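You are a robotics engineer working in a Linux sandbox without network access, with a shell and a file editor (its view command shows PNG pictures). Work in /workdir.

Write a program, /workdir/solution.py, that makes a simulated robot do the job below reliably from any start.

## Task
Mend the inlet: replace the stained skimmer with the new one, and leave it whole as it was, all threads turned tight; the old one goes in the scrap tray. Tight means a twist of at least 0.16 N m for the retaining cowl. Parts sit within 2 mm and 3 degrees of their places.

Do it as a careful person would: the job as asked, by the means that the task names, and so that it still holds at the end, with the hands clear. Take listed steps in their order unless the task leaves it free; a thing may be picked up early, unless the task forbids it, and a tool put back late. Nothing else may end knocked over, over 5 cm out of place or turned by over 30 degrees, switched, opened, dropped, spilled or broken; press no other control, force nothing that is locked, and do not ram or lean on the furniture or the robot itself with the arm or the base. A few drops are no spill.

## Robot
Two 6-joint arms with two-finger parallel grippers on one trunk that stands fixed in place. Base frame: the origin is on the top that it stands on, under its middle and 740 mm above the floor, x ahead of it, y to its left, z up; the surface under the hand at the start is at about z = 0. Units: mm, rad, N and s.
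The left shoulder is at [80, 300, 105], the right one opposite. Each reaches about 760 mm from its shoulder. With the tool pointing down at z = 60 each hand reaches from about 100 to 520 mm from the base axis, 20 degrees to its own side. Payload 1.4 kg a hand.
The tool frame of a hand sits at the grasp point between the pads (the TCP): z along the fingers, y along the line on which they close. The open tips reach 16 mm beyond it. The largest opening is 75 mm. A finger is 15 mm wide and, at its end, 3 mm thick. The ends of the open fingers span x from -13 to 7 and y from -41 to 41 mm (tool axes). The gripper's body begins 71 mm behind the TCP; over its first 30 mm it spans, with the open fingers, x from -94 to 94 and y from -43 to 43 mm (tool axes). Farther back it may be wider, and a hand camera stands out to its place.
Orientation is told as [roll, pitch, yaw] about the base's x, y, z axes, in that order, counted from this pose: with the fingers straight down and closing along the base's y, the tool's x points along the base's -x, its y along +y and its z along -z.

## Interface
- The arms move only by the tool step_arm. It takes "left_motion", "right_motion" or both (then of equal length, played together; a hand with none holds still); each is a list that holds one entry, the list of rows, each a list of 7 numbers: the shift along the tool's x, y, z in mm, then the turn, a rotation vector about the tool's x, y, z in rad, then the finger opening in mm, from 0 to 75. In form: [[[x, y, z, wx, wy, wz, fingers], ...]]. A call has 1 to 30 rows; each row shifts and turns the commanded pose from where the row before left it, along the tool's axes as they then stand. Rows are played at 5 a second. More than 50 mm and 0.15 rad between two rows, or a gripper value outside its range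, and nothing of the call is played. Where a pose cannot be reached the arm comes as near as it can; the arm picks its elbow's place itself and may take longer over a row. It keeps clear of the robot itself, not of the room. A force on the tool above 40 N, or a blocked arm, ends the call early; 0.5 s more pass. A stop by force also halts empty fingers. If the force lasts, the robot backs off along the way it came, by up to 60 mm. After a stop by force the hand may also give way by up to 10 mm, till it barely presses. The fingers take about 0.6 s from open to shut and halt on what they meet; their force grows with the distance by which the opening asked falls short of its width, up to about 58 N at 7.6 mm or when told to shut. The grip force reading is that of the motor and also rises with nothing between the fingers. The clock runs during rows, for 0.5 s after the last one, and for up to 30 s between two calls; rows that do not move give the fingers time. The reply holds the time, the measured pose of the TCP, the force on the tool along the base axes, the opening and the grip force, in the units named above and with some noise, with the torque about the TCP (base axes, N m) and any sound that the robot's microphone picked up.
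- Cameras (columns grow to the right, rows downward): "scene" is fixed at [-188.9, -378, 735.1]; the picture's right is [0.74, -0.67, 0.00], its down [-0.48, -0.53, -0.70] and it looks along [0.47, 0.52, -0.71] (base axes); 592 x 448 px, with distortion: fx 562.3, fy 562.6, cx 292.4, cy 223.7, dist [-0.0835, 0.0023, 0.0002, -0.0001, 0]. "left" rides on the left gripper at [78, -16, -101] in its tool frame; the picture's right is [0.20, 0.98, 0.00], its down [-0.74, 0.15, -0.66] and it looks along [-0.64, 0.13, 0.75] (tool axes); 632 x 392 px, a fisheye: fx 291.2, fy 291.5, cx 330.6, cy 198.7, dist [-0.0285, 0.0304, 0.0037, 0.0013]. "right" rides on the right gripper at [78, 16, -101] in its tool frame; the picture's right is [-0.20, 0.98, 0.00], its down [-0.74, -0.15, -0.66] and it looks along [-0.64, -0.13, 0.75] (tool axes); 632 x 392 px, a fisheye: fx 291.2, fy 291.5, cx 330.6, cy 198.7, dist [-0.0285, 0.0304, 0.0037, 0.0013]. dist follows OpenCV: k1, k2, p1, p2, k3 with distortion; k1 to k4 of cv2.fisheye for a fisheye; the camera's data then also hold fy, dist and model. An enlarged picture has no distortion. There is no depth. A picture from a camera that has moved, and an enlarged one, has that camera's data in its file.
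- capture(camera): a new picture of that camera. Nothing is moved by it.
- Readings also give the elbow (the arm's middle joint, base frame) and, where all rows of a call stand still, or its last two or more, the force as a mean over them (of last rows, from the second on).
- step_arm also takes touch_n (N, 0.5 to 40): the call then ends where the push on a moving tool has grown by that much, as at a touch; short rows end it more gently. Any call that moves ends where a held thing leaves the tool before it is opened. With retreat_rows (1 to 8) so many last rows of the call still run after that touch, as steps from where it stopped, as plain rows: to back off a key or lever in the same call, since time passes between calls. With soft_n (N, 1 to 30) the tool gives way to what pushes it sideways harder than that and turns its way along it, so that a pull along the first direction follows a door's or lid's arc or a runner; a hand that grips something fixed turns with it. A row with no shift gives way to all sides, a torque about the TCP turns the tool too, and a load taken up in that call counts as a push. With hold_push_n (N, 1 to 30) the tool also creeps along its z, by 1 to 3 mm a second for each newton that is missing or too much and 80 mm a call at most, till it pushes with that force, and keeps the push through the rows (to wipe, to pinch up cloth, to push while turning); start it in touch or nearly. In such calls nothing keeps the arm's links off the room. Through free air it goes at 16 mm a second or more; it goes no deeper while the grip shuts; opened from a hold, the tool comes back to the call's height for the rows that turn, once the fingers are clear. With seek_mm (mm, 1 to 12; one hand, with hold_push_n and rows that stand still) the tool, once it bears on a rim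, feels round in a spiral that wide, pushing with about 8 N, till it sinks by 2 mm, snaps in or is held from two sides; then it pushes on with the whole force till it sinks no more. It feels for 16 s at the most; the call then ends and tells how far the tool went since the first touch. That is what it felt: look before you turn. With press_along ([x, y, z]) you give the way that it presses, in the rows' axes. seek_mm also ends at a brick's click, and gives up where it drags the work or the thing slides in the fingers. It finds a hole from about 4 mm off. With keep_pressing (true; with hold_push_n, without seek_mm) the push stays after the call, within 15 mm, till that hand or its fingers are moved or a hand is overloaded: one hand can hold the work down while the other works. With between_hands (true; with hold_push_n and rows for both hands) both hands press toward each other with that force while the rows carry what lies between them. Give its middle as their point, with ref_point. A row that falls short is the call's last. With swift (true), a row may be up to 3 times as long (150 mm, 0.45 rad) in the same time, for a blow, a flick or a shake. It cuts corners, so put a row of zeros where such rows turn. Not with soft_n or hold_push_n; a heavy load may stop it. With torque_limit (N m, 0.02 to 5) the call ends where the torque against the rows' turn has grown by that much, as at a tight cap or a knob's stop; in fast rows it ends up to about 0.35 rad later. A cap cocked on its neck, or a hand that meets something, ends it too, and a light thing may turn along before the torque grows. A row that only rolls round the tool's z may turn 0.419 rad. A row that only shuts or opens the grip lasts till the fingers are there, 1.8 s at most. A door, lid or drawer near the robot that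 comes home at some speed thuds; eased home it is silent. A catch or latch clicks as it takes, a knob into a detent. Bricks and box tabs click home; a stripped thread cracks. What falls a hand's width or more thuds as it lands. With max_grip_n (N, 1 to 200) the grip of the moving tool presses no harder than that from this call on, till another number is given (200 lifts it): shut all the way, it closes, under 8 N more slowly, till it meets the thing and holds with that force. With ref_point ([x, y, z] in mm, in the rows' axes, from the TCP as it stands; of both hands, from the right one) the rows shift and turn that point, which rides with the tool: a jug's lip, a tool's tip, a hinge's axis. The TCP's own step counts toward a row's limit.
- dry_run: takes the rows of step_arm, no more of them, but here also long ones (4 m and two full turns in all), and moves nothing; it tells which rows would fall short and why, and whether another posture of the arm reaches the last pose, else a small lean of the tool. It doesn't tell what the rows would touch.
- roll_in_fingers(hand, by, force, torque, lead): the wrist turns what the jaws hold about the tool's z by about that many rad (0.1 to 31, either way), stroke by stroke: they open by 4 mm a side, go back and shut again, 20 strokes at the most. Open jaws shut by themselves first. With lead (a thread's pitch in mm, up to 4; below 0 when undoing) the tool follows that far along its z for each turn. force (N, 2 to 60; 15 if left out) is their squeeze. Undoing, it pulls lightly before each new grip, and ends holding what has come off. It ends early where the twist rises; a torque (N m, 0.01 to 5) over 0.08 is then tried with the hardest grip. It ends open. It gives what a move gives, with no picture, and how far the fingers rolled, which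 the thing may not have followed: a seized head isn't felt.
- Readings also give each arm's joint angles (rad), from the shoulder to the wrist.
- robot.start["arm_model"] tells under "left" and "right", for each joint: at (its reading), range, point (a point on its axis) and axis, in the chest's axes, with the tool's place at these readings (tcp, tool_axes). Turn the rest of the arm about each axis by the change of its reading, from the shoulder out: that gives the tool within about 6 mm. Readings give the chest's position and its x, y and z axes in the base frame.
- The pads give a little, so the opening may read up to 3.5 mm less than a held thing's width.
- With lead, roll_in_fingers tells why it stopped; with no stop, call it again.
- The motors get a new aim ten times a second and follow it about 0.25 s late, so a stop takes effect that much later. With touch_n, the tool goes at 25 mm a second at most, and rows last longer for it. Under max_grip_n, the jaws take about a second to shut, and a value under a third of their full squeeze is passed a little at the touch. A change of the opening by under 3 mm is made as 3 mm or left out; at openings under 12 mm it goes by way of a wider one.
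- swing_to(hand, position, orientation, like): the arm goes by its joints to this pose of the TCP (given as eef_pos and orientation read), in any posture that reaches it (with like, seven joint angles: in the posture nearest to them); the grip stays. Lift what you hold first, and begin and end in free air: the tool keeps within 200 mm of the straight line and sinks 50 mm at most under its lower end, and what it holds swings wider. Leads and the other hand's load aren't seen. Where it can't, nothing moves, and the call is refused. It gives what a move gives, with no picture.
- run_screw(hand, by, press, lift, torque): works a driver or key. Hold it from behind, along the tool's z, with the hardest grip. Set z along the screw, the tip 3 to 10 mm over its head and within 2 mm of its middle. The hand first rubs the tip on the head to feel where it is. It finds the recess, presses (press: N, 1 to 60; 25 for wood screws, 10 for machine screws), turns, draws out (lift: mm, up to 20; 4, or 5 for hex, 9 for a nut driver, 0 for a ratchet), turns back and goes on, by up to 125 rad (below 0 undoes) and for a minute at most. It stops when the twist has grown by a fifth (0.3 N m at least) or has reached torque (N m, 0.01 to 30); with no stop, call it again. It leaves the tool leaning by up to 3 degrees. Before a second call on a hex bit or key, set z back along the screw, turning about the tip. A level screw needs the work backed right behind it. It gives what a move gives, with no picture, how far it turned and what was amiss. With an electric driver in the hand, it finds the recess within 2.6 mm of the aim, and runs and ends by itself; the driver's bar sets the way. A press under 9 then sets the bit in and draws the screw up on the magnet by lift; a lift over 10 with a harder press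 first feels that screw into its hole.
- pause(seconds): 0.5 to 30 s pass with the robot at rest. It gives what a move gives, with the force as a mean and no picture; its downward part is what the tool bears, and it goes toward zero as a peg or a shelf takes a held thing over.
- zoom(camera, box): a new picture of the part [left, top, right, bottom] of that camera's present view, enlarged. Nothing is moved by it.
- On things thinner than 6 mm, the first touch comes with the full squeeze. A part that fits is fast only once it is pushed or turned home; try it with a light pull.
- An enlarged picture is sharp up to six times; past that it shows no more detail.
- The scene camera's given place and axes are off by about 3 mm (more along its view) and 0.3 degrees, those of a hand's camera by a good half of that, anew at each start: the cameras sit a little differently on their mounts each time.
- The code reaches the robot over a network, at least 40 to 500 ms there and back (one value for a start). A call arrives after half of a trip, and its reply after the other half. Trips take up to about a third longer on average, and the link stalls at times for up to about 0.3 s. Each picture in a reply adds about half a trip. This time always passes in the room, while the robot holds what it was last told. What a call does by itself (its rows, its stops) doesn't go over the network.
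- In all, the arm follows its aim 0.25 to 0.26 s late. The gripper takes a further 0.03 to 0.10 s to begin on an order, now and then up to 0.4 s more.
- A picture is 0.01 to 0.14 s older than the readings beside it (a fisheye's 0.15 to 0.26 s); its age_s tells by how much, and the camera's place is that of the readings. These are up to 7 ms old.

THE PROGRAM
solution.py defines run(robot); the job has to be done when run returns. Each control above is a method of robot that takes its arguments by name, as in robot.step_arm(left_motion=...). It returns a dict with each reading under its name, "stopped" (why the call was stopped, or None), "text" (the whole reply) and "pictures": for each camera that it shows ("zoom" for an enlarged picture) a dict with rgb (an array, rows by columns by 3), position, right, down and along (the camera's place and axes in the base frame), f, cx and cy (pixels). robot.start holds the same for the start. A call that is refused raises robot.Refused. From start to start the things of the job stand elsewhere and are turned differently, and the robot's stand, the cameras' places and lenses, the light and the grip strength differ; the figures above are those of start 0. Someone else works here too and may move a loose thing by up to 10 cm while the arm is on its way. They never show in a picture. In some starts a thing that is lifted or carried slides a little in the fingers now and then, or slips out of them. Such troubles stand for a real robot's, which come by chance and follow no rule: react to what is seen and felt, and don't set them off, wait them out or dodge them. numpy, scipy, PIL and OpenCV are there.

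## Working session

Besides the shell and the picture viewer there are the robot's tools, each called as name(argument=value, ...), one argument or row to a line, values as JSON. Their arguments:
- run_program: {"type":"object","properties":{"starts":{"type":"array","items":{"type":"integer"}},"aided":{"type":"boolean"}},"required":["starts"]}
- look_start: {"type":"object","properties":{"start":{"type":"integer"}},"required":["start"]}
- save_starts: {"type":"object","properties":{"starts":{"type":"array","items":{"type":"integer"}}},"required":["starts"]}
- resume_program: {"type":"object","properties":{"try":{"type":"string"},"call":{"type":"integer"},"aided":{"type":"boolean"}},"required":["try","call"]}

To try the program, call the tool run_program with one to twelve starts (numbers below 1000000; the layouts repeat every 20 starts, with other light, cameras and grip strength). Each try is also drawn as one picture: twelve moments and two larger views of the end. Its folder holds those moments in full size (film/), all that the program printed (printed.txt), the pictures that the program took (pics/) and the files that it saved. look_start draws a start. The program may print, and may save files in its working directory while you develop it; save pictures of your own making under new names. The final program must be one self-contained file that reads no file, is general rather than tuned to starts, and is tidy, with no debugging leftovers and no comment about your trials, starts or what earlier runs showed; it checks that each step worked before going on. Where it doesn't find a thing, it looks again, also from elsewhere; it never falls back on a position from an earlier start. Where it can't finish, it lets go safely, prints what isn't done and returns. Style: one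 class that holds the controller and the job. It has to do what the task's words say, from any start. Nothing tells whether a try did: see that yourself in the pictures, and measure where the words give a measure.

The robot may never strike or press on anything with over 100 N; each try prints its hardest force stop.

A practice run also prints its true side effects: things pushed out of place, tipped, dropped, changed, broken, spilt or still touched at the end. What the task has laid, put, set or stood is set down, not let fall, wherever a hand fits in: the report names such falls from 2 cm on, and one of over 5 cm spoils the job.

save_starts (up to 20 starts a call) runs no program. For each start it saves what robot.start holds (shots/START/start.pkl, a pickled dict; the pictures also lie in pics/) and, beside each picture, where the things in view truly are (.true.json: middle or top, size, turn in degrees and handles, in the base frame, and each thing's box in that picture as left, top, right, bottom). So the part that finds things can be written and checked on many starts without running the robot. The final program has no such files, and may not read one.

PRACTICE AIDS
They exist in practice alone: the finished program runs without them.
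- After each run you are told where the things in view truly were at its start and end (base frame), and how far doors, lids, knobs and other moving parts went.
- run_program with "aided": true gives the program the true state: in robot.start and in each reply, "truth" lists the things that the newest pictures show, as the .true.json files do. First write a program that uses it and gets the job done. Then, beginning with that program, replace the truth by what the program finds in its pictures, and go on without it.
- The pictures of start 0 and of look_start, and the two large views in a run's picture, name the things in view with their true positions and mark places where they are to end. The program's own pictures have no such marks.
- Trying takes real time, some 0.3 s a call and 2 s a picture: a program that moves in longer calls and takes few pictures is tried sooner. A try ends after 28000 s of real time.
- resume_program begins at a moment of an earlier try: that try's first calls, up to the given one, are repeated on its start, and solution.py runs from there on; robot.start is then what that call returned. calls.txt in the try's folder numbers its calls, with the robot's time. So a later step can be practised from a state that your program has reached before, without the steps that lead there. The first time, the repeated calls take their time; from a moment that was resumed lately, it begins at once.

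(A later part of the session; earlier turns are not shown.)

```bash
cd /workdir/dev; sed -n 1,520p core5.py
```

```text
"""Replaces the stained skimmer of an ion inlet.

The hand on the side of the spares unscrews the cowl and sets it and the parts above the skimmer aside,
the other hand takes the stained skimmer to the scrap tray, and the first builds the inlet up again.
Things are found by laying models of their edges on the pictures. Each arm learns its joint errors from
views of the inlet block. Lengths are in mm, and a part's pose is that of the middle of its foot.
"""
from contextlib import suppress
from functools import cache
from itertools import islice, zip_longest

import cv2
import numpy as np
from scipy.ndimage import map_coordinates
from scipy.optimize import least_squares
from scipy.spatial.transform import Rotation

UP = np.array([0.0, 0.0, 1.0])
DOWN = np.diag([-1.0, 1.0, -1.0])
SIDE = {"left": 1, "right": -1}
JOINTS = [0, 1, 3, 4, 5, 6]
WRIST = 3
# Likely size of an arm's errors: joint offsets, sag per N m, shift and turn of the camera, shift of the shoulder.
ARM_SPREAD = np.r_[np.radians([1.5, 1.5, 1.5, 2.5, 2.5, 2.5, 0.15, 0.3, 0.6]), [0.3] * 3, np.radians([0.25] * 3), 6, 6]
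# Where the left hand views the block from to learn them, as offset and yaw; the right hand mirrors this.
STATIONS = [(-30, 140, 125, -1.35), (-115, 30, 100, -0.25), (-100, -50, 110, 0.4), (0, 0, 135, 0.75), (0, 0, 130, -2.3)]

# A finger in tool axes, y counted from its pad: the outline that the camera sees, and points that enclose it.
FINGER_OUTLINE = np.array([[6.1, 7.1, -10.7], [6.1, 2.6, 14.8], [5.4, 1.1, 16.0],
                           [4.2, 0.2, 16.0], [-5.8, -0.2, 14.8], [-31.0, 0.6, -13.9]])
FINGER = np.array([[x, y, 16 - 87 * share] for share in (0, 0.06, 0.12, 0.2, 0.3, 0.45, 0.6, 0.8, 1)
                   for x in (7, -6.5 - 79 * share) for y in (0, 3 + 29 * share ** 1.5)])
GRIPPER_BODY = np.array([[x, y, -71] for x in np.linspace(-94, 100, 9) for y in (-43, 0, 43)], float)
TIPS = 16.0

BLOCK, SPARES, SCRAP = "inlet block", "spares tray", "scrap tray"
COWL, OLD, NEW = "retaining cowl", "stained skimmer", "new skimmer"
STACK = SPACER, SAMPLER, INSULATOR, GAS = "spacer ring", "sampling cone", "insulator ring", "gas cone"
BLOCK_TOP, TRAY_FLOOR, TRAY_RIM, FLANGE = 32.0, 4.0, 16.0, 9.0
BOSS_TIERS = [(27, 36), (22, 44), (15, 48)]
THREAD_PITCH, THREAD_LENGTH = 1.5, 4.5
TURNING_GRIP = 30.0
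SLANT = 0.75
TRIES = 7
# Where to look from for a fallen piece, as offsets from the place where it was lost.
ROUND = [(0, 0), (-90, 0), (-40, 90), (-40, -90), (-130, 60), (-130, -60), (30, 170), (30, -170)]
LIGHT, BLUE, RED = range(3)
NEAR, ALL, FAR = 1, 0, -1

# Round edges of an upright piece: radius, height, the side that shows, picture layer, sign of the step inward (0: either).
RING_EDGES = [(18.8, 8.7, ALL, LIGHT, 0), (15.1, 9, NEAR, LIGHT, 0), (15.1, 11.6, NEAR, LIGHT, 0),
              (13.85, 12.8, ALL, LIGHT, 0), (10.05, 12.9, ALL, LIGHT, 0)]
GAS_EDGES = [(19, 7.9, NEAR, LIGHT, 1), (19, 8.5, FAR, LIGHT, 0), (15.1, 11.25, NEAR, LIGHT, 1),
             (13.85, 12.55, NEAR, LIGHT, -1), (2.4, 28.5, ALL, BLUE, -1)]
COWL_EDGES = [(26.75, 55.6, NEAR, LIGHT, 0), (26.1, 56.4, FAR, BLUE, 1), (25.2, 57, NEAR, LIGHT, 0), (15.7, 57, ALL, LIGHT, 0)]
JOINT_EDGES = {SAMPLER: [(18.9, 0, NEAR, BLUE, -1)], INSULATOR: [(19, -0.1, NEAR, BLUE, 1)],
               GAS: [(18.9, 0.1, NEAR, BLUE, 1), (19, -0.1, NEAR, LIGHT, -1)]}
# Shapes: the section as (radius, height) corners, the edges above the foot, and (radius, top) of enclosing cylinders.
COLLAR = [(15.4, 4.3), (15.3, 1), (16.2, 0), (18.9, 0), (19, 8.7), (15.1, 9), (15.1, 11.8), (13.9, 12.9)]
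RING = dict(section=[(10.9, 4.3), *COLLAR, (10.9, 12.9)], edges=RING_EDGES, tiers=[(19, 13)])
CONE = dict(section=[(0, 17), (8.8, 8), (8.8, 4.3), *COLLAR, (10, 12.9), (0, 22.5)], edges=[*RING_EDGES, (0.8, 21.9, ALL, LIGHT, -1)], tiers=[(19, 13), (8, 22)])
NOZZLE = dict(section=[(0, 24), (12, 8), (12, 4.3), *COLLAR, (2.4, 28.5), (0, 28.5)], edges=GAS_EDGES, tiers=[(19, 13), (10, 29)])
CUP = dict(section=[(15.7, 50), (23, 50), (23, 0), (27, 0), (27, 55.4), (25.2, 57), (15.7, 57)], edges=COWL_EDGES, tiers=[(27, 57)])
# Seat is the height of a piece's foot on the block. It stands out in a picture layer with a sign, and has a range of light and of blue.
PIECES = {
    OLD: dict(CONE, seat=44.0, contrast=(BLUE, -1), hue=[(0, 9), (-9, -0.33)], grasp=18.0),
    NEW: dict(CONE, seat=44.0, contrast=(LIGHT, 1), hue=[(0, 9), (-0.33, 0.6)], opening=48.0),
    SPACER: dict(RING, seat=53.0, contrast=(LIGHT, 1), hue=[(4.6, 9), (-0.26, 0.3)]),
    SAMPLER: dict(CONE, seat=62.0, contrast=(BLUE, -1), hue=[(0, 9), (-9, -0.33)]),
    INSULATOR: dict(RING, seat=71.0, contrast=(BLUE, -1), hue=[(4.0, 9), (-0.75, -0.14)]),
    GAS: dict(NOZZLE, seat=80.0, contrast=(LIGHT, -1), hue=[(0, 4.8), (-0.3, 0.35)]),
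    COWL: dict(CUP, seat=36.0, contrast=(BLUE, 1), hue=[(0, 9), (0.35, 9)], grasp=22.0, opening=70.0, play=12.0),
}


def stacked(pieces):
    """Describes pieces that stand on one another and are handled as one part.

    Grasp is the height of the TCP over its foot, play how far it may slide from there, and opening that of the fingers round it.
    """
    lowest, top, rise = PIECES[pieces[0]], PIECES[pieces[-1]], FLANGE * (len(pieces) - 1)
    edges = [(27, 0, NEAR, BLUE, 1) if pieces == (COWL,) else (19, 0, NEAR, LIGHT, 0)]
    for number, piece in enumerate(pieces):
        own = (JOINT_EDGES[piece] if number else []) + (top["edges"] if piece == pieces[-1] else [])
        edges += [(radius, height + FLANGE * number, *mark) for radius, height, *mark in own]
    solid = np.zeros((256, 128), np.uint8)
    for number, piece in enumerate(pieces):
        cv2.fillPoly(solid, [np.rint(4 * (np.array(PIECES[piece]["section"]) + [0, 2 + FLANGE * number])).astype(np.int32)], 1)
    return dict({"grasp": 17.5, "play": 4.5, "opening": 54.0}, **dict(lowest, pieces=pieces, edges=edges, solid=cv2.erode(solid, np.ones((5, 5))) > 0,
                                                       tiers=[(radius, height + rise) for radius, height in top["tiers"]]))


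RUNS = [STACK[first:last] for first in range(4) for last in range(4, first, -1)]
PARTS = {" + ".join(pieces): stacked(pieces) for pieces in [(OLD,), (NEW,), *RUNS, (COWL,)]}
UPPER = " + ".join(STACK)


# ---- poses

def frame(place=(0, 0, 0), turn=(0, 0, 0)):
    pose = np.eye(4)
    pose[:3, :3] = cv2.Rodrigues(np.array(turn, float))[0]
    pose[:3, 3] = place
    return pose


def upright(place, yaw):
    pose = frame(place, UP * yaw)
    pose[:3, :3] = pose[:3, :3] @ DOWN
    return pose


def inverse(pose):
    back = np.eye(4)
    back[:3, :3] = pose[:3, :3].T
    back[:3, 3] = -pose[:3, :3].T @ pose[:3, 3]
    return back


def carry(pose, points):
    return np.asarray(points, float) @ pose[:3, :3].T + pose[:3, 3]


def gap(start, end):
    """Shift and turn, in the common frame, that lead from one pose to another."""
    return np.r_[end[:3, 3] - start[:3, 3], Rotation.from_matrix(end[:3, :3] @ start[:3, :3].T).as_rotvec()]


def moved(pose, shift, turn=(0, 0, 0)):
    out = frame(pose[:3, 3] + shift, turn)
    out[:3, :3] = out[:3, :3] @ pose[:3, :3]
    return out


def heading(pose):
    return np.arctan2(-pose[0, 1], pose[1, 1])


def tilt(pose):
    return np.arccos(min(1.0, abs(pose[2, 2])))


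def stands(pose):
    return pose[2, 2] > 0.993


def wrap(angle, period=2 * np.pi):
    return (angle + period / 2) % period - period / 2


def unit(vectors):
    return vectors / np.maximum(np.linalg.norm(vectors, axis=-1, keepdims=True), 1e-9)


def steps(reach, step):
    count = int(round(reach / step))
    return np.arange(-count, count + 1) * step


def grid(*axes):
    return np.stack(np.meshgrid(*axes), -1).reshape(-1, len(axes))


# ---- edge models: rows of point, tangent, picture layer, sign of the step to the tangent's left, weight

def ring(radius, height, count, centre=(0, 0), mark=(LIGHT, 1, 1)):
    a = np.linspace(0, 2 * np.pi, count, endpoint=False)
    return np.c_[centre[0] + radius * np.cos(a), centre[1] + radius * np.sin(a), np.full(count, float(height)),
                 -np.sin(a), np.cos(a), np.zeros(count), np.tile(mark, (count, 1))]


def line(start, end, count, margin, mark):
    start, end = np.array(start, float), np.array(end, float)
    share = np.linspace(margin, 1 - margin, count)[:, None]
    return np.c_[start + share * (end - start), np.tile([*unit(end - start), *mark], (count, 1))]


def rectangle(half, height, count, mark):
    corners = np.c_[np.array([[1, 1], [-1, 1], [-1, -1], [1, -1]]) * half, [height] * 4]
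    return np.vstack([line(a, b, count, 0.08, mark) for a, b in zip(corners, np.roll(corners, -1, 0))])


def edges_of(name, eye):
    """The edges of a thing that show from the point eye, both in the thing's own frame."""
    if name == BLOCK:
        holes = [ring(3.8, BLOCK_TOP, 14, centre, (LIGHT, -1, 1)) for centre in grid([-40, 40], [-40, 40])]
        return np.vstack(holes + [rectangle([50, 50], BLOCK_TOP - 1.3, 18, (LIGHT, 1, 0.15))])
    if name in (SPARES, SCRAP):
        mark = (LIGHT if name == SPARES else RED, 1, 0.3)
        foot, floor, rim = (rectangle([65 - inset, 55 - inset], height, 16, mark) for inset, height in ((1, 1), (4, 5), (0.5, 15.5)))
        near = np.cross(foot[:, 3:6], eye - foot[:, :3])[:, 2:] < 0
        return np.where(near, foot, rim) if name == SCRAP else np.vstack([rim, np.where(near, foot, floor)[::2]])
    pieces = []
    for radius, height, side, layer, sign in PARTS[name]["edges"]:
        curve = ring(radius, height, int(np.clip(2.5 * radius, 24, 48)), mark=(layer, sign, 1))
        facing = (unit(curve[:, :2]) * unit(eye[:2] - curve[:, :2])).sum(1)
        pieces.append(curve[side * facing >= 0.2 * abs(side)])
    return np.vstack(pieces)


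def middle(name):
    return UP * PARTS[name]["tiers"][0][1] / 2


def passes_through(name, points, eye, way=1):
    """For each point, whether the ray from it toward the eye (or away from it) passes through a part."""
    rays = points[:, None] + way * np.arange(1.0, 50, 1.5)[:, None] * unit(eye - points)[:, None]
    rows, columns = 4 * (rays[..., 2] + 2), 4 * np.hypot(rays[..., 0], rays[..., 1])
    return PARTS[name]["solid"][np.clip(rows, 0, 255).astype(int), np.clip(columns, 0, 127).astype(int)].any(1)


@cache
def face_rings(piece):
    """Rings along the middles of a piece's faces, and their normals. Their weight below zero says that no edge is there."""
    rings, normals, section = [], [], np.array(PIECES[piece]["section"], float)
    for start, end in zip(section, np.roll(section, -1, 0)):
        length, (sideways, upward) = np.linalg.norm(end - start), unit(end - start)[::-1] * [1, -1]
        for radius, height in np.linspace(start, end, int(length ** 0.6) + 2)[1:-1] if length > 2.5 else []:
            rings.append(ring(radius, height, int(radius), mark=(LIGHT, 0, -1)))
            normals.append((unit(rings[-1][:, :3] * [1, 1, 0]) * sideways + UP * upward) * min(length, 6))
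    return np.vstack(rings), np.vstack(normals)


def faces_of(name, eye, piece):
    """The face rings of one of a part's pieces that show from the point eye."""
    curve, normals = face_rings(piece)
    curve = curve + np.r_[UP * FLANGE * PARTS[name]["pieces"].index(piece), np.zeros(6)]
    curve = curve[(normals * unit(eye - curve[:, :3])).sum(1) > 1.6]
    return curve[~passes_through(name, curve[:, :3], eye)]


@cache
def corner_rings(piece):
    knurl = [line(point, point + 18 * UP, 2, 0.1, (LIGHT, 0, 1)) for point in ring(27, 35, 24)[:, :3] if piece == COWL]
    return np.vstack(knurl + [ring(radius, height, int(1.5 * radius), mark=(LIGHT, 0, 1)) for radius, height in PIECES[piece]["section"]])


def looks_of(piece, eye):
    """The edges and faces of a piece that show from the point eye, on whichever side that is."""
    way, turn = eye - middle(piece), frame(turn=UP * np.arctan2(eye[1], eye[0]))
    curve = looks_from(piece, round(np.arccos(unit(way)[2]) * 32) / 32, 40 * round(np.linalg.norm(way) / 40) + 1)
    return np.c_[carry(turn, curve[:, :3]), carry(turn, curve[:, 3:6]), curve[:, 6:]]


@cache
def looks_from(piece, angle, distance):
    eye = middle(piece) + distance * np.array([np.sin(angle), 0, np.cos(angle)])
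    section, curves = PIECES[piece]["section"], [corner_rings(piece)]
    for (radius, height), (next_radius, next_height) in zip(section, section[1:]):
        if next_height > height + 5:
            cosine = (radius + (next_radius - radius) * (eye[2] - height) / (next_height - height)) / (eye[0] + 1e-9)
            for side in (1, -1) if abs(cosine) < 1 else ():
                flank = frame(turn=UP * side * np.arccos(cosine))
                ends = carry(flank, [[radius, 0, height], [next_radius, 0, next_height]])
                curves.append(line(*ends, int((next_height - height) / 3), 0.15, (LIGHT, 0, 1)))
    curve = np.vstack(curves)
    curve = curve[~passes_through(piece, curve[:, :3], eye)]
    across = np.rint(curve[:, :3] @ np.linalg.svd([eye])[2][1:].T / 2)
    curve = curve[np.unique(across @ [1, 1000], return_index=True)[1]]
    if PIECES[piece]["contrast"][0] == BLUE:
        rim = ~passes_through(piece, curve[:, :3], eye, -1) & (np.hypot(curve[:, 0], curve[:, 1]) > 0.6 * PIECES[piece]["tiers"][0][0])
        inward = np.sign((np.cross(eye - curve[:, :3], curve[:, 3:6]) * (middle(piece) - curve[:, :3])).sum(1))
        curve[rim, 6], curve[rim, 7] = BLUE, inward[rim] * PIECES[piece]["contrast"][1]
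    return np.vstack([curve, faces_of(piece, eye, piece)])


def behind_cylinder(eye, points, foot, radius, height):
    levels = foot[2] + np.linspace(0, height, 12)[:, None]
    share = (levels - points[:, 2]) / (eye[2] - points[:, 2])
    crossing = points[:, :2] + share[..., None] * (eye[:2] - points[:, :2])
    return ((share > 0) & (np.linalg.norm(crossing - foot[:2], axis=-1) < radius)).any(0)


# ---- pictures

def camera_pose(picture):
    pose = frame(picture["position"])
    pose[:3, :3] = Rotation.from_matrix(np.array([picture[k] for k in ("right", "down", "along")]).T).as_matrix()
    return pose


def project(picture, points):
    """Pixels of points given in the camera's frame."""
    x, y, z = np.moveaxis(points, -1, 0)
    k = picture.get("dist")
    if picture.get("model") == "fisheye":
        off = np.hypot(x, y) + 1e-9
        angle = np.arctan2(off, z)
        square = angle * angle
        scale = angle * (1 + square * (k[0] + square * (k[1] + square * (k[2] + square * k[3])))) / off
    else:
        scale = 1 / np.maximum(z, 1.0)
        if k is not None:
            square = np.minimum((x * x + y * y) * scale * scale, 1.5)
            scale = scale * (1 + square * (k[0] + square * k[1]))
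    return np.stack([picture["cx"] + picture["f"] * x * scale, picture["cy"] + picture.get("fy", picture["f"]) * y * scale], -1)


def as_view(picture, eye):
    """A picture with its camera's pose, its layers and a mask of the pixels that may be used."""
    red, green, blue = np.log(np.moveaxis(picture["rgb"], -1, 0).astype(np.float32) + 15)
    rows, columns = np.indices(blue.shape)[:, 3:-3, 3:-3]
    lit = np.hypot(columns - picture["cx"], rows - picture["cy"]) < (1.1 * picture["f"] if picture.get("model") == "fisheye" else np.inf)
    return dict(picture, eye=eye, layers=np.stack([blue, blue - red, red - green]), free=np.pad(lit.astype(np.uint8), 3))


def blurred(view, blur):
    return np.stack([cv2.GaussianBlur(layer, (0, 0), blur) for layer in view["layers"]])


def pixel_index(view, pixels):
    height, width = view["free"].shape
    pixels = np.clip(np.rint(pixels), 0, [width - 1, height - 1]).astype(int)
    return pixels[..., 1] * width + pixels[..., 0]


def outline(view, pose, curve):
    """Pixels of a curve and the normals that point to its left as the camera sees it."""
    pose = inverse(view["eye"]) @ pose
    pixels = project(view, carry(pose, curve[:, :3]))
    along = unit(project(view, carry(pose, curve[:, :3] + 0.2 * curve[:, 3:6])) - pixels)
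    return pixels, np.c_[along[:, 1], -along[:, 0]]


def pixels_per_mm(view, pose):
    return view["f"] / np.linalg.norm(pose[:3, 3] + 20 * UP - view["eye"][:3, 3])


def sight_axes(view, place):
    """Two directions across the line of sight to a place, and the one along it."""
    along = unit(place - view["eye"][:3, 3])
    across = unit(np.cross(along, view["eye"][:3, 1]))
    return np.array([across, np.cross(along, across), along])


def sweep(view, model, poses, shifts, grain):
    """For each pose the shift that lays the model best on edges, as (score, pose), the best first."""
    blur = max(0.8, 0.6 * grain * pixels_per_mm(view, poses[len(poses) // 2]))
    free = cv2.erode(view["free"], np.ones((2 * int(1.5 * blur) + 1,) * 2, np.uint8))
    down, right = (slope.reshape(-1) for slope in np.gradient(blurred(view, blur), axis=(1, 2)) * (free * blur / 0.07))
    back, rated = inverse(view["eye"]), []
    for pose in poses:
        curve = model(pose)
        normals = outline(view, pose, curve)[1]
        points = carry(back @ pose, curve[:, :3])[None] + (shifts @ back[:3, :3].T)[:, None]
        index = pixel_index(view, project(view, points)) + curve[:, 6].astype(int) * free.size
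        slope = right[index] * normals[:, 0] + down[index] * normals[:, 1]
        edge = curve[:, 8] > 0
        weights = np.where(edge, 1 / edge.sum(), -1 / max(1, (~edge).sum()))
        score = np.tanh(np.where(curve[:, 7] == 0, np.abs(slope), slope * curve[:, 7])) @ weights
        rated.append((score.max(), moved(pose, shifts[score.argmax()])))
    return sorted(rated, key=lambda item: -item[0])


def find_edges(layers, curve, pixels, normals, reach):
    """For each point of a curve the steepest fitting edge along its normal, and whether there is one."""
    offsets = steps(reach, 0.5)
    at = pixels[:, None] + offsets[:, None] * normals[:, None]
    profile = map_coordinates(layers, [curve[:, 6:7] + 0 * offsets, at[..., 1], at[..., 0]], order=1, mode="nearest")
    slope = 2 * np.gradient(profile, axis=1)
    slope = np.where(curve[:, 7:8] == 0, np.abs(slope), slope * curve[:, 7:8])
    best, peak = slope.argmax(1), slope.max(1)
    weight = np.clip(slope - 0.5 * peak[:, None], 0, None) * (np.abs(offsets - offsets[best, None]) < 2.1)
    offset = (weight * offsets).sum(1) / (weight.sum(1) + 1e-9)
    return pixels + offset[:, None] * normals, (peak > 0.03) & (best > 0) & (best < len(offsets) - 1)


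def fit_edges(view, curve, pose, spread, reaches):
    """Fits a curve's pose to edges. Gives the pose, which of the points in view lie on edges, and the covariance."""
    curve = curve[view["free"].ravel()[pixel_index(view, outline(view, pose, curve)[0])] > 0]
    if len(curve) < 20:
        return pose, np.zeros(1), None
    layers, back, x = blurred(view, 0.9), inverse(view["eye"]), np.zeros(6)

    def posed(v):
        return pose @ frame(v[:3] * spread[:3], v[3:] * spread[3:])

    def misses(v):
        return ((project(view, carry(back @ posed(v), curve[:, :3])) - edges) * normals).sum(1)

    for number, reach in enumerate(reaches, 1):
        pixels, normals = outline(view, posed(x), curve)
        edges, good = find_edges(layers, curve, pixels, normals, max(reach, 3.0))
        weight = good * (curve[:, 8] if number == len(reaches) else 1.0) / max(0.6, reach / 5)
        fit = least_squares(lambda v: np.r_[misses(v) * weight, v], x, loss="soft_l1", max_nfev=20)
        x = fit.x
    on_edge = good & (np.abs(misses(x)) * np.sqrt(curve[:, 8]) < 1.5)
    return posed(x), on_edge, np.linalg.pinv(fit.jac.T @ fit.jac) * np.outer(spread, spread)


def spot(view, model, guess, reach, grain, spread, swing=0.0, axis=UP):
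    """Fits a model that lies within reach of a guess, and may be turned by swing about one of its axes."""
    size = np.linalg.norm(model(guess)[:, :3], axis=1).mean()
    axes = sight_axes(view, guess[:3, 3] + 20 * UP)

    def best_near(pose, span, step, turn, depths):
        poses = [pose @ frame(turn=np.multiply(axis, angle)) for angle in steps(turn, 1.5 * step / size)]
        return sweep(view, model, poses, grid(steps(span, step), steps(span, step), depths) @ axes, step)[0]

    rough = [guess] + [best_near(guess, reach, grain, swing, [share * spread[2]])[1] for share in (-2, 0, 2)]
    fine = [best_near(pose, 1.4 * grain, max(0.33, grain / 3), min(swing, 1.5 * grain / size), steps(1.5, 0.5) * spread[2]) for pose in rough]
    pose = max(fine, key=lambda item: item[0])[1]
    reaches = np.array([1.2, 0.6, 0.3, 0.0]) * grain * pixels_per_mm(view, pose)
    return fit_edges(view, model(pose), pose, np.array(spread, float), reaches)


def sweep_turned(view, piece, pose, turns, shifts, grain):
    """Sweeps a piece that is turned about its middle, shifting it across and along the line of sight."""
    centre = frame(middle(piece))
    poses = [pose @ centre @ frame(turn=turn) @ inverse(centre) for turn in turns]
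    shifts = shifts @ sight_axes(view, carry(pose, middle(piece)))
    return sweep(view, lambda at: looks_of(piece, carry(inverse(at), view["eye"][:3, 3])), poses, shifts, grain)


def polish(view, piece, pose, reach):
    """The score and pose of a piece that lies about like this, within reach."""
    for swing, span, depth, grain in ((0.14, reach, 0, 0.9), (0.05, 0.9, 6, 0.45), (0.025, 0.3, 3, 0.45)):
        turns = grid(steps(swing, min(swing, 0.07)), steps(swing, min(swing, 0.07)), [0])
        step = min(grain, span / 2)
        score, pose = sweep_turned(view, piece, pose, turns, grid(steps(span, step), steps(span, step), steps(depth, 1.5)), grain)[0]
    return score, pose


def tumbled(view, piece, centre, reach):
    """Scores and poses, the best first, of a piece that lies in any way with its middle within reach of a place."""
    number = np.arange(400) + 0.5
    turns = np.arccos(1 - number / 200)[:, None] * np.c_[np.cos(2.4 * number), np.sin(2.4 * number), 0 * number]
    rough, flip = [], frame(UP * (PIECES[piece]["tiers"][0][1] if piece == COWL else FLANGE), [np.pi, 0, 0])
    for _, pose in sweep_turned(view, piece, frame(centre - middle(piece)), turns, grid(steps(reach, 1.2), steps(reach, 1.2), [0]), 1.1):
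        if len(rough) < 8 and all(pose[:3, 2] @ other[:3, 2] < 0.96 for other in rough):
            rough.append(pose)
    return sorted((polish(view, piece, pose, 1.8) for pose in rough + [pose @ flip for pose in rough[:2]]), key=lambda item: -item[0])


def of_hue(view, piece, points):
    """For those of the points that show in a view, whether they have a piece's colour there."""
    index = pixel_index(view, project(view, carry(inverse(view["eye"]), points)))
    values = view["layers"][:2].reshape(2, -1).T[index[view["free"].ravel()[index] > 0]]
    low, high = np.transpose(PIECES[piece]["hue"])
    return ((low < values) & (values < high)).all(1)


def colours_match(view, name, pose):
    eye = carry(inverse(pose), view["eye"][:3, 3])
    matches = [of_hue(view, piece, carry(pose, faces_of(name, eye, piece)[:, :3])) for piece in PARTS[name]["pieces"]]
    return all(match.sum() >= 0.45 * len(match) for match in matches)


def unevenness(view, points):
    return view["layers"].reshape(3, -1)[:, pixel_index(view, project(view, carry(inverse(view["eye"]), points)))].std(1).max()


def blobs(view, piece, centre, reach):
    """Places on the table, the likeliest first, where something of a piece's size stands out as that piece would."""
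    (layer, sign), span = PIECES[piece]["contrast"], steps(reach, 4.0)
    places = grid(span, span, [0]) + [*centre[:2], 0] + middle(piece)
    index = pixel_index(view, project(view, carry(inverse(view["eye"]), places))).reshape(len(span), -1)
    seen, plan, size = view["free"].ravel()[index].astype(np.float32), view["layers"][layer].ravel()[index], PIECES[piece]["tiers"][0][0] / 8
    near, wide = (cv2.GaussianBlur(plan * seen, (0, 0), blur) / (cv2.GaussianBlur(seen, (0, 0), blur) + 1e-6) for blur in (size, 2.5 * size))
    score = (sign * (near - wide) * seen).ravel()
    while score.max() > 0.1:
        place = places[score.argmax()]
        score[np.linalg.norm(places - place, axis=1) < 14 * size] = 0
        yield place


def triangulate(piece, sightings):
    """The pose of a piece that was seen in two views, or None if they are too alike or disagree."""
    centres = [carry(pose, middle(piece)) for _, pose in sightings]
    axes = [sight_axes(view, centre) * [[1], [1], [0.25]] for (view, _), centre in zip(sightings, centres)]
    centre, miss = np.linalg.lstsq(np.vstack(axes), np.concatenate([rows @ centre for rows, centre in zip(axes, centres)]), rcond=None)[:2]
    first, second = (pose for _, pose in sightings)
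    if miss[0] > 12 or first[:3, 2] @ second[:3, 2] < 0.975 or unit(axes[0][2]) @ unit(axes[1][2]) > 0.985:
        return None
    pose = moved(first, 0, np.cross(first[:3, 2], second[:3, 2]) / 2)
    return moved(pose, centre - carry(pose, middle(piece)))


class InletJob:
    def __init__(self, robot):
        self.robot = robot
        self.state = dict(robot.start)
        self.lens = dict(robot.start["pictures"])
        self.chest = np.array(robot.start["chest position"], float)
        self.arm = {hand: {key: np.array(robot.start["arm_model"][hand][key], float)
                           for key in ("at", "range", "point", "axis", "tcp", "tool_axes")} for hand in SIDE}
        self.mount = {hand: inverse(self.reading(hand)) @ camera_pose(self.lens[hand]) for hand in SIDE}
        self.errors = {hand: np.zeros(len(ARM_SPREAD)) for hand in SIDE}
        self.opening = {hand: 75.0 for hand in SIDE}
        self.touch = {hand: 12.0 for hand in SIDE}
        self.wrist_reserve = 0.04
        self.poses = {}
        self.built = {name: PARTS[name]["seat"] for name in (OLD, UPPER, COWL)}
        self.held = {}
        self.astray = {}
        self.hand_at = {}
        self.unscrewed = 0.0

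    # ---- the arms as they truly stand

    def reading(self, hand):
        pose = frame(self.state[hand + "_eef_pos"])
        pose[:3, :3] = Rotation.from_euler("xyz", self.state[hand + "_orientation"]).as_matrix() @ DOWN
        return pose

    def chain(self, hand, angles):
        """The tool's pose at these joint angles, with each joint's axis and a point on it."""
        arm, pose, axes, points = self.arm[hand], frame(self.chest), [], []
        for joint, angle in zip(JOINTS, angles):
            axis, point = unit(arm["axis"][joint]), arm["point"][joint]
            axes.append(pose[:3, :3] @ axis)
            points.append(carry(pose, point))
            link = frame(turn=axis * (angle - arm["at"][joint]))
            link[:3, 3] = point - link[:3, :3] @ point
            pose = pose @ link
        tool = frame(arm["tcp"])
        tool[:3, :3] = unit(arm["tool_axes"]).T
        return pose @ tool, np.array(axes), np.array(points)

    def true_pose(self, hand, angles, errors):
```

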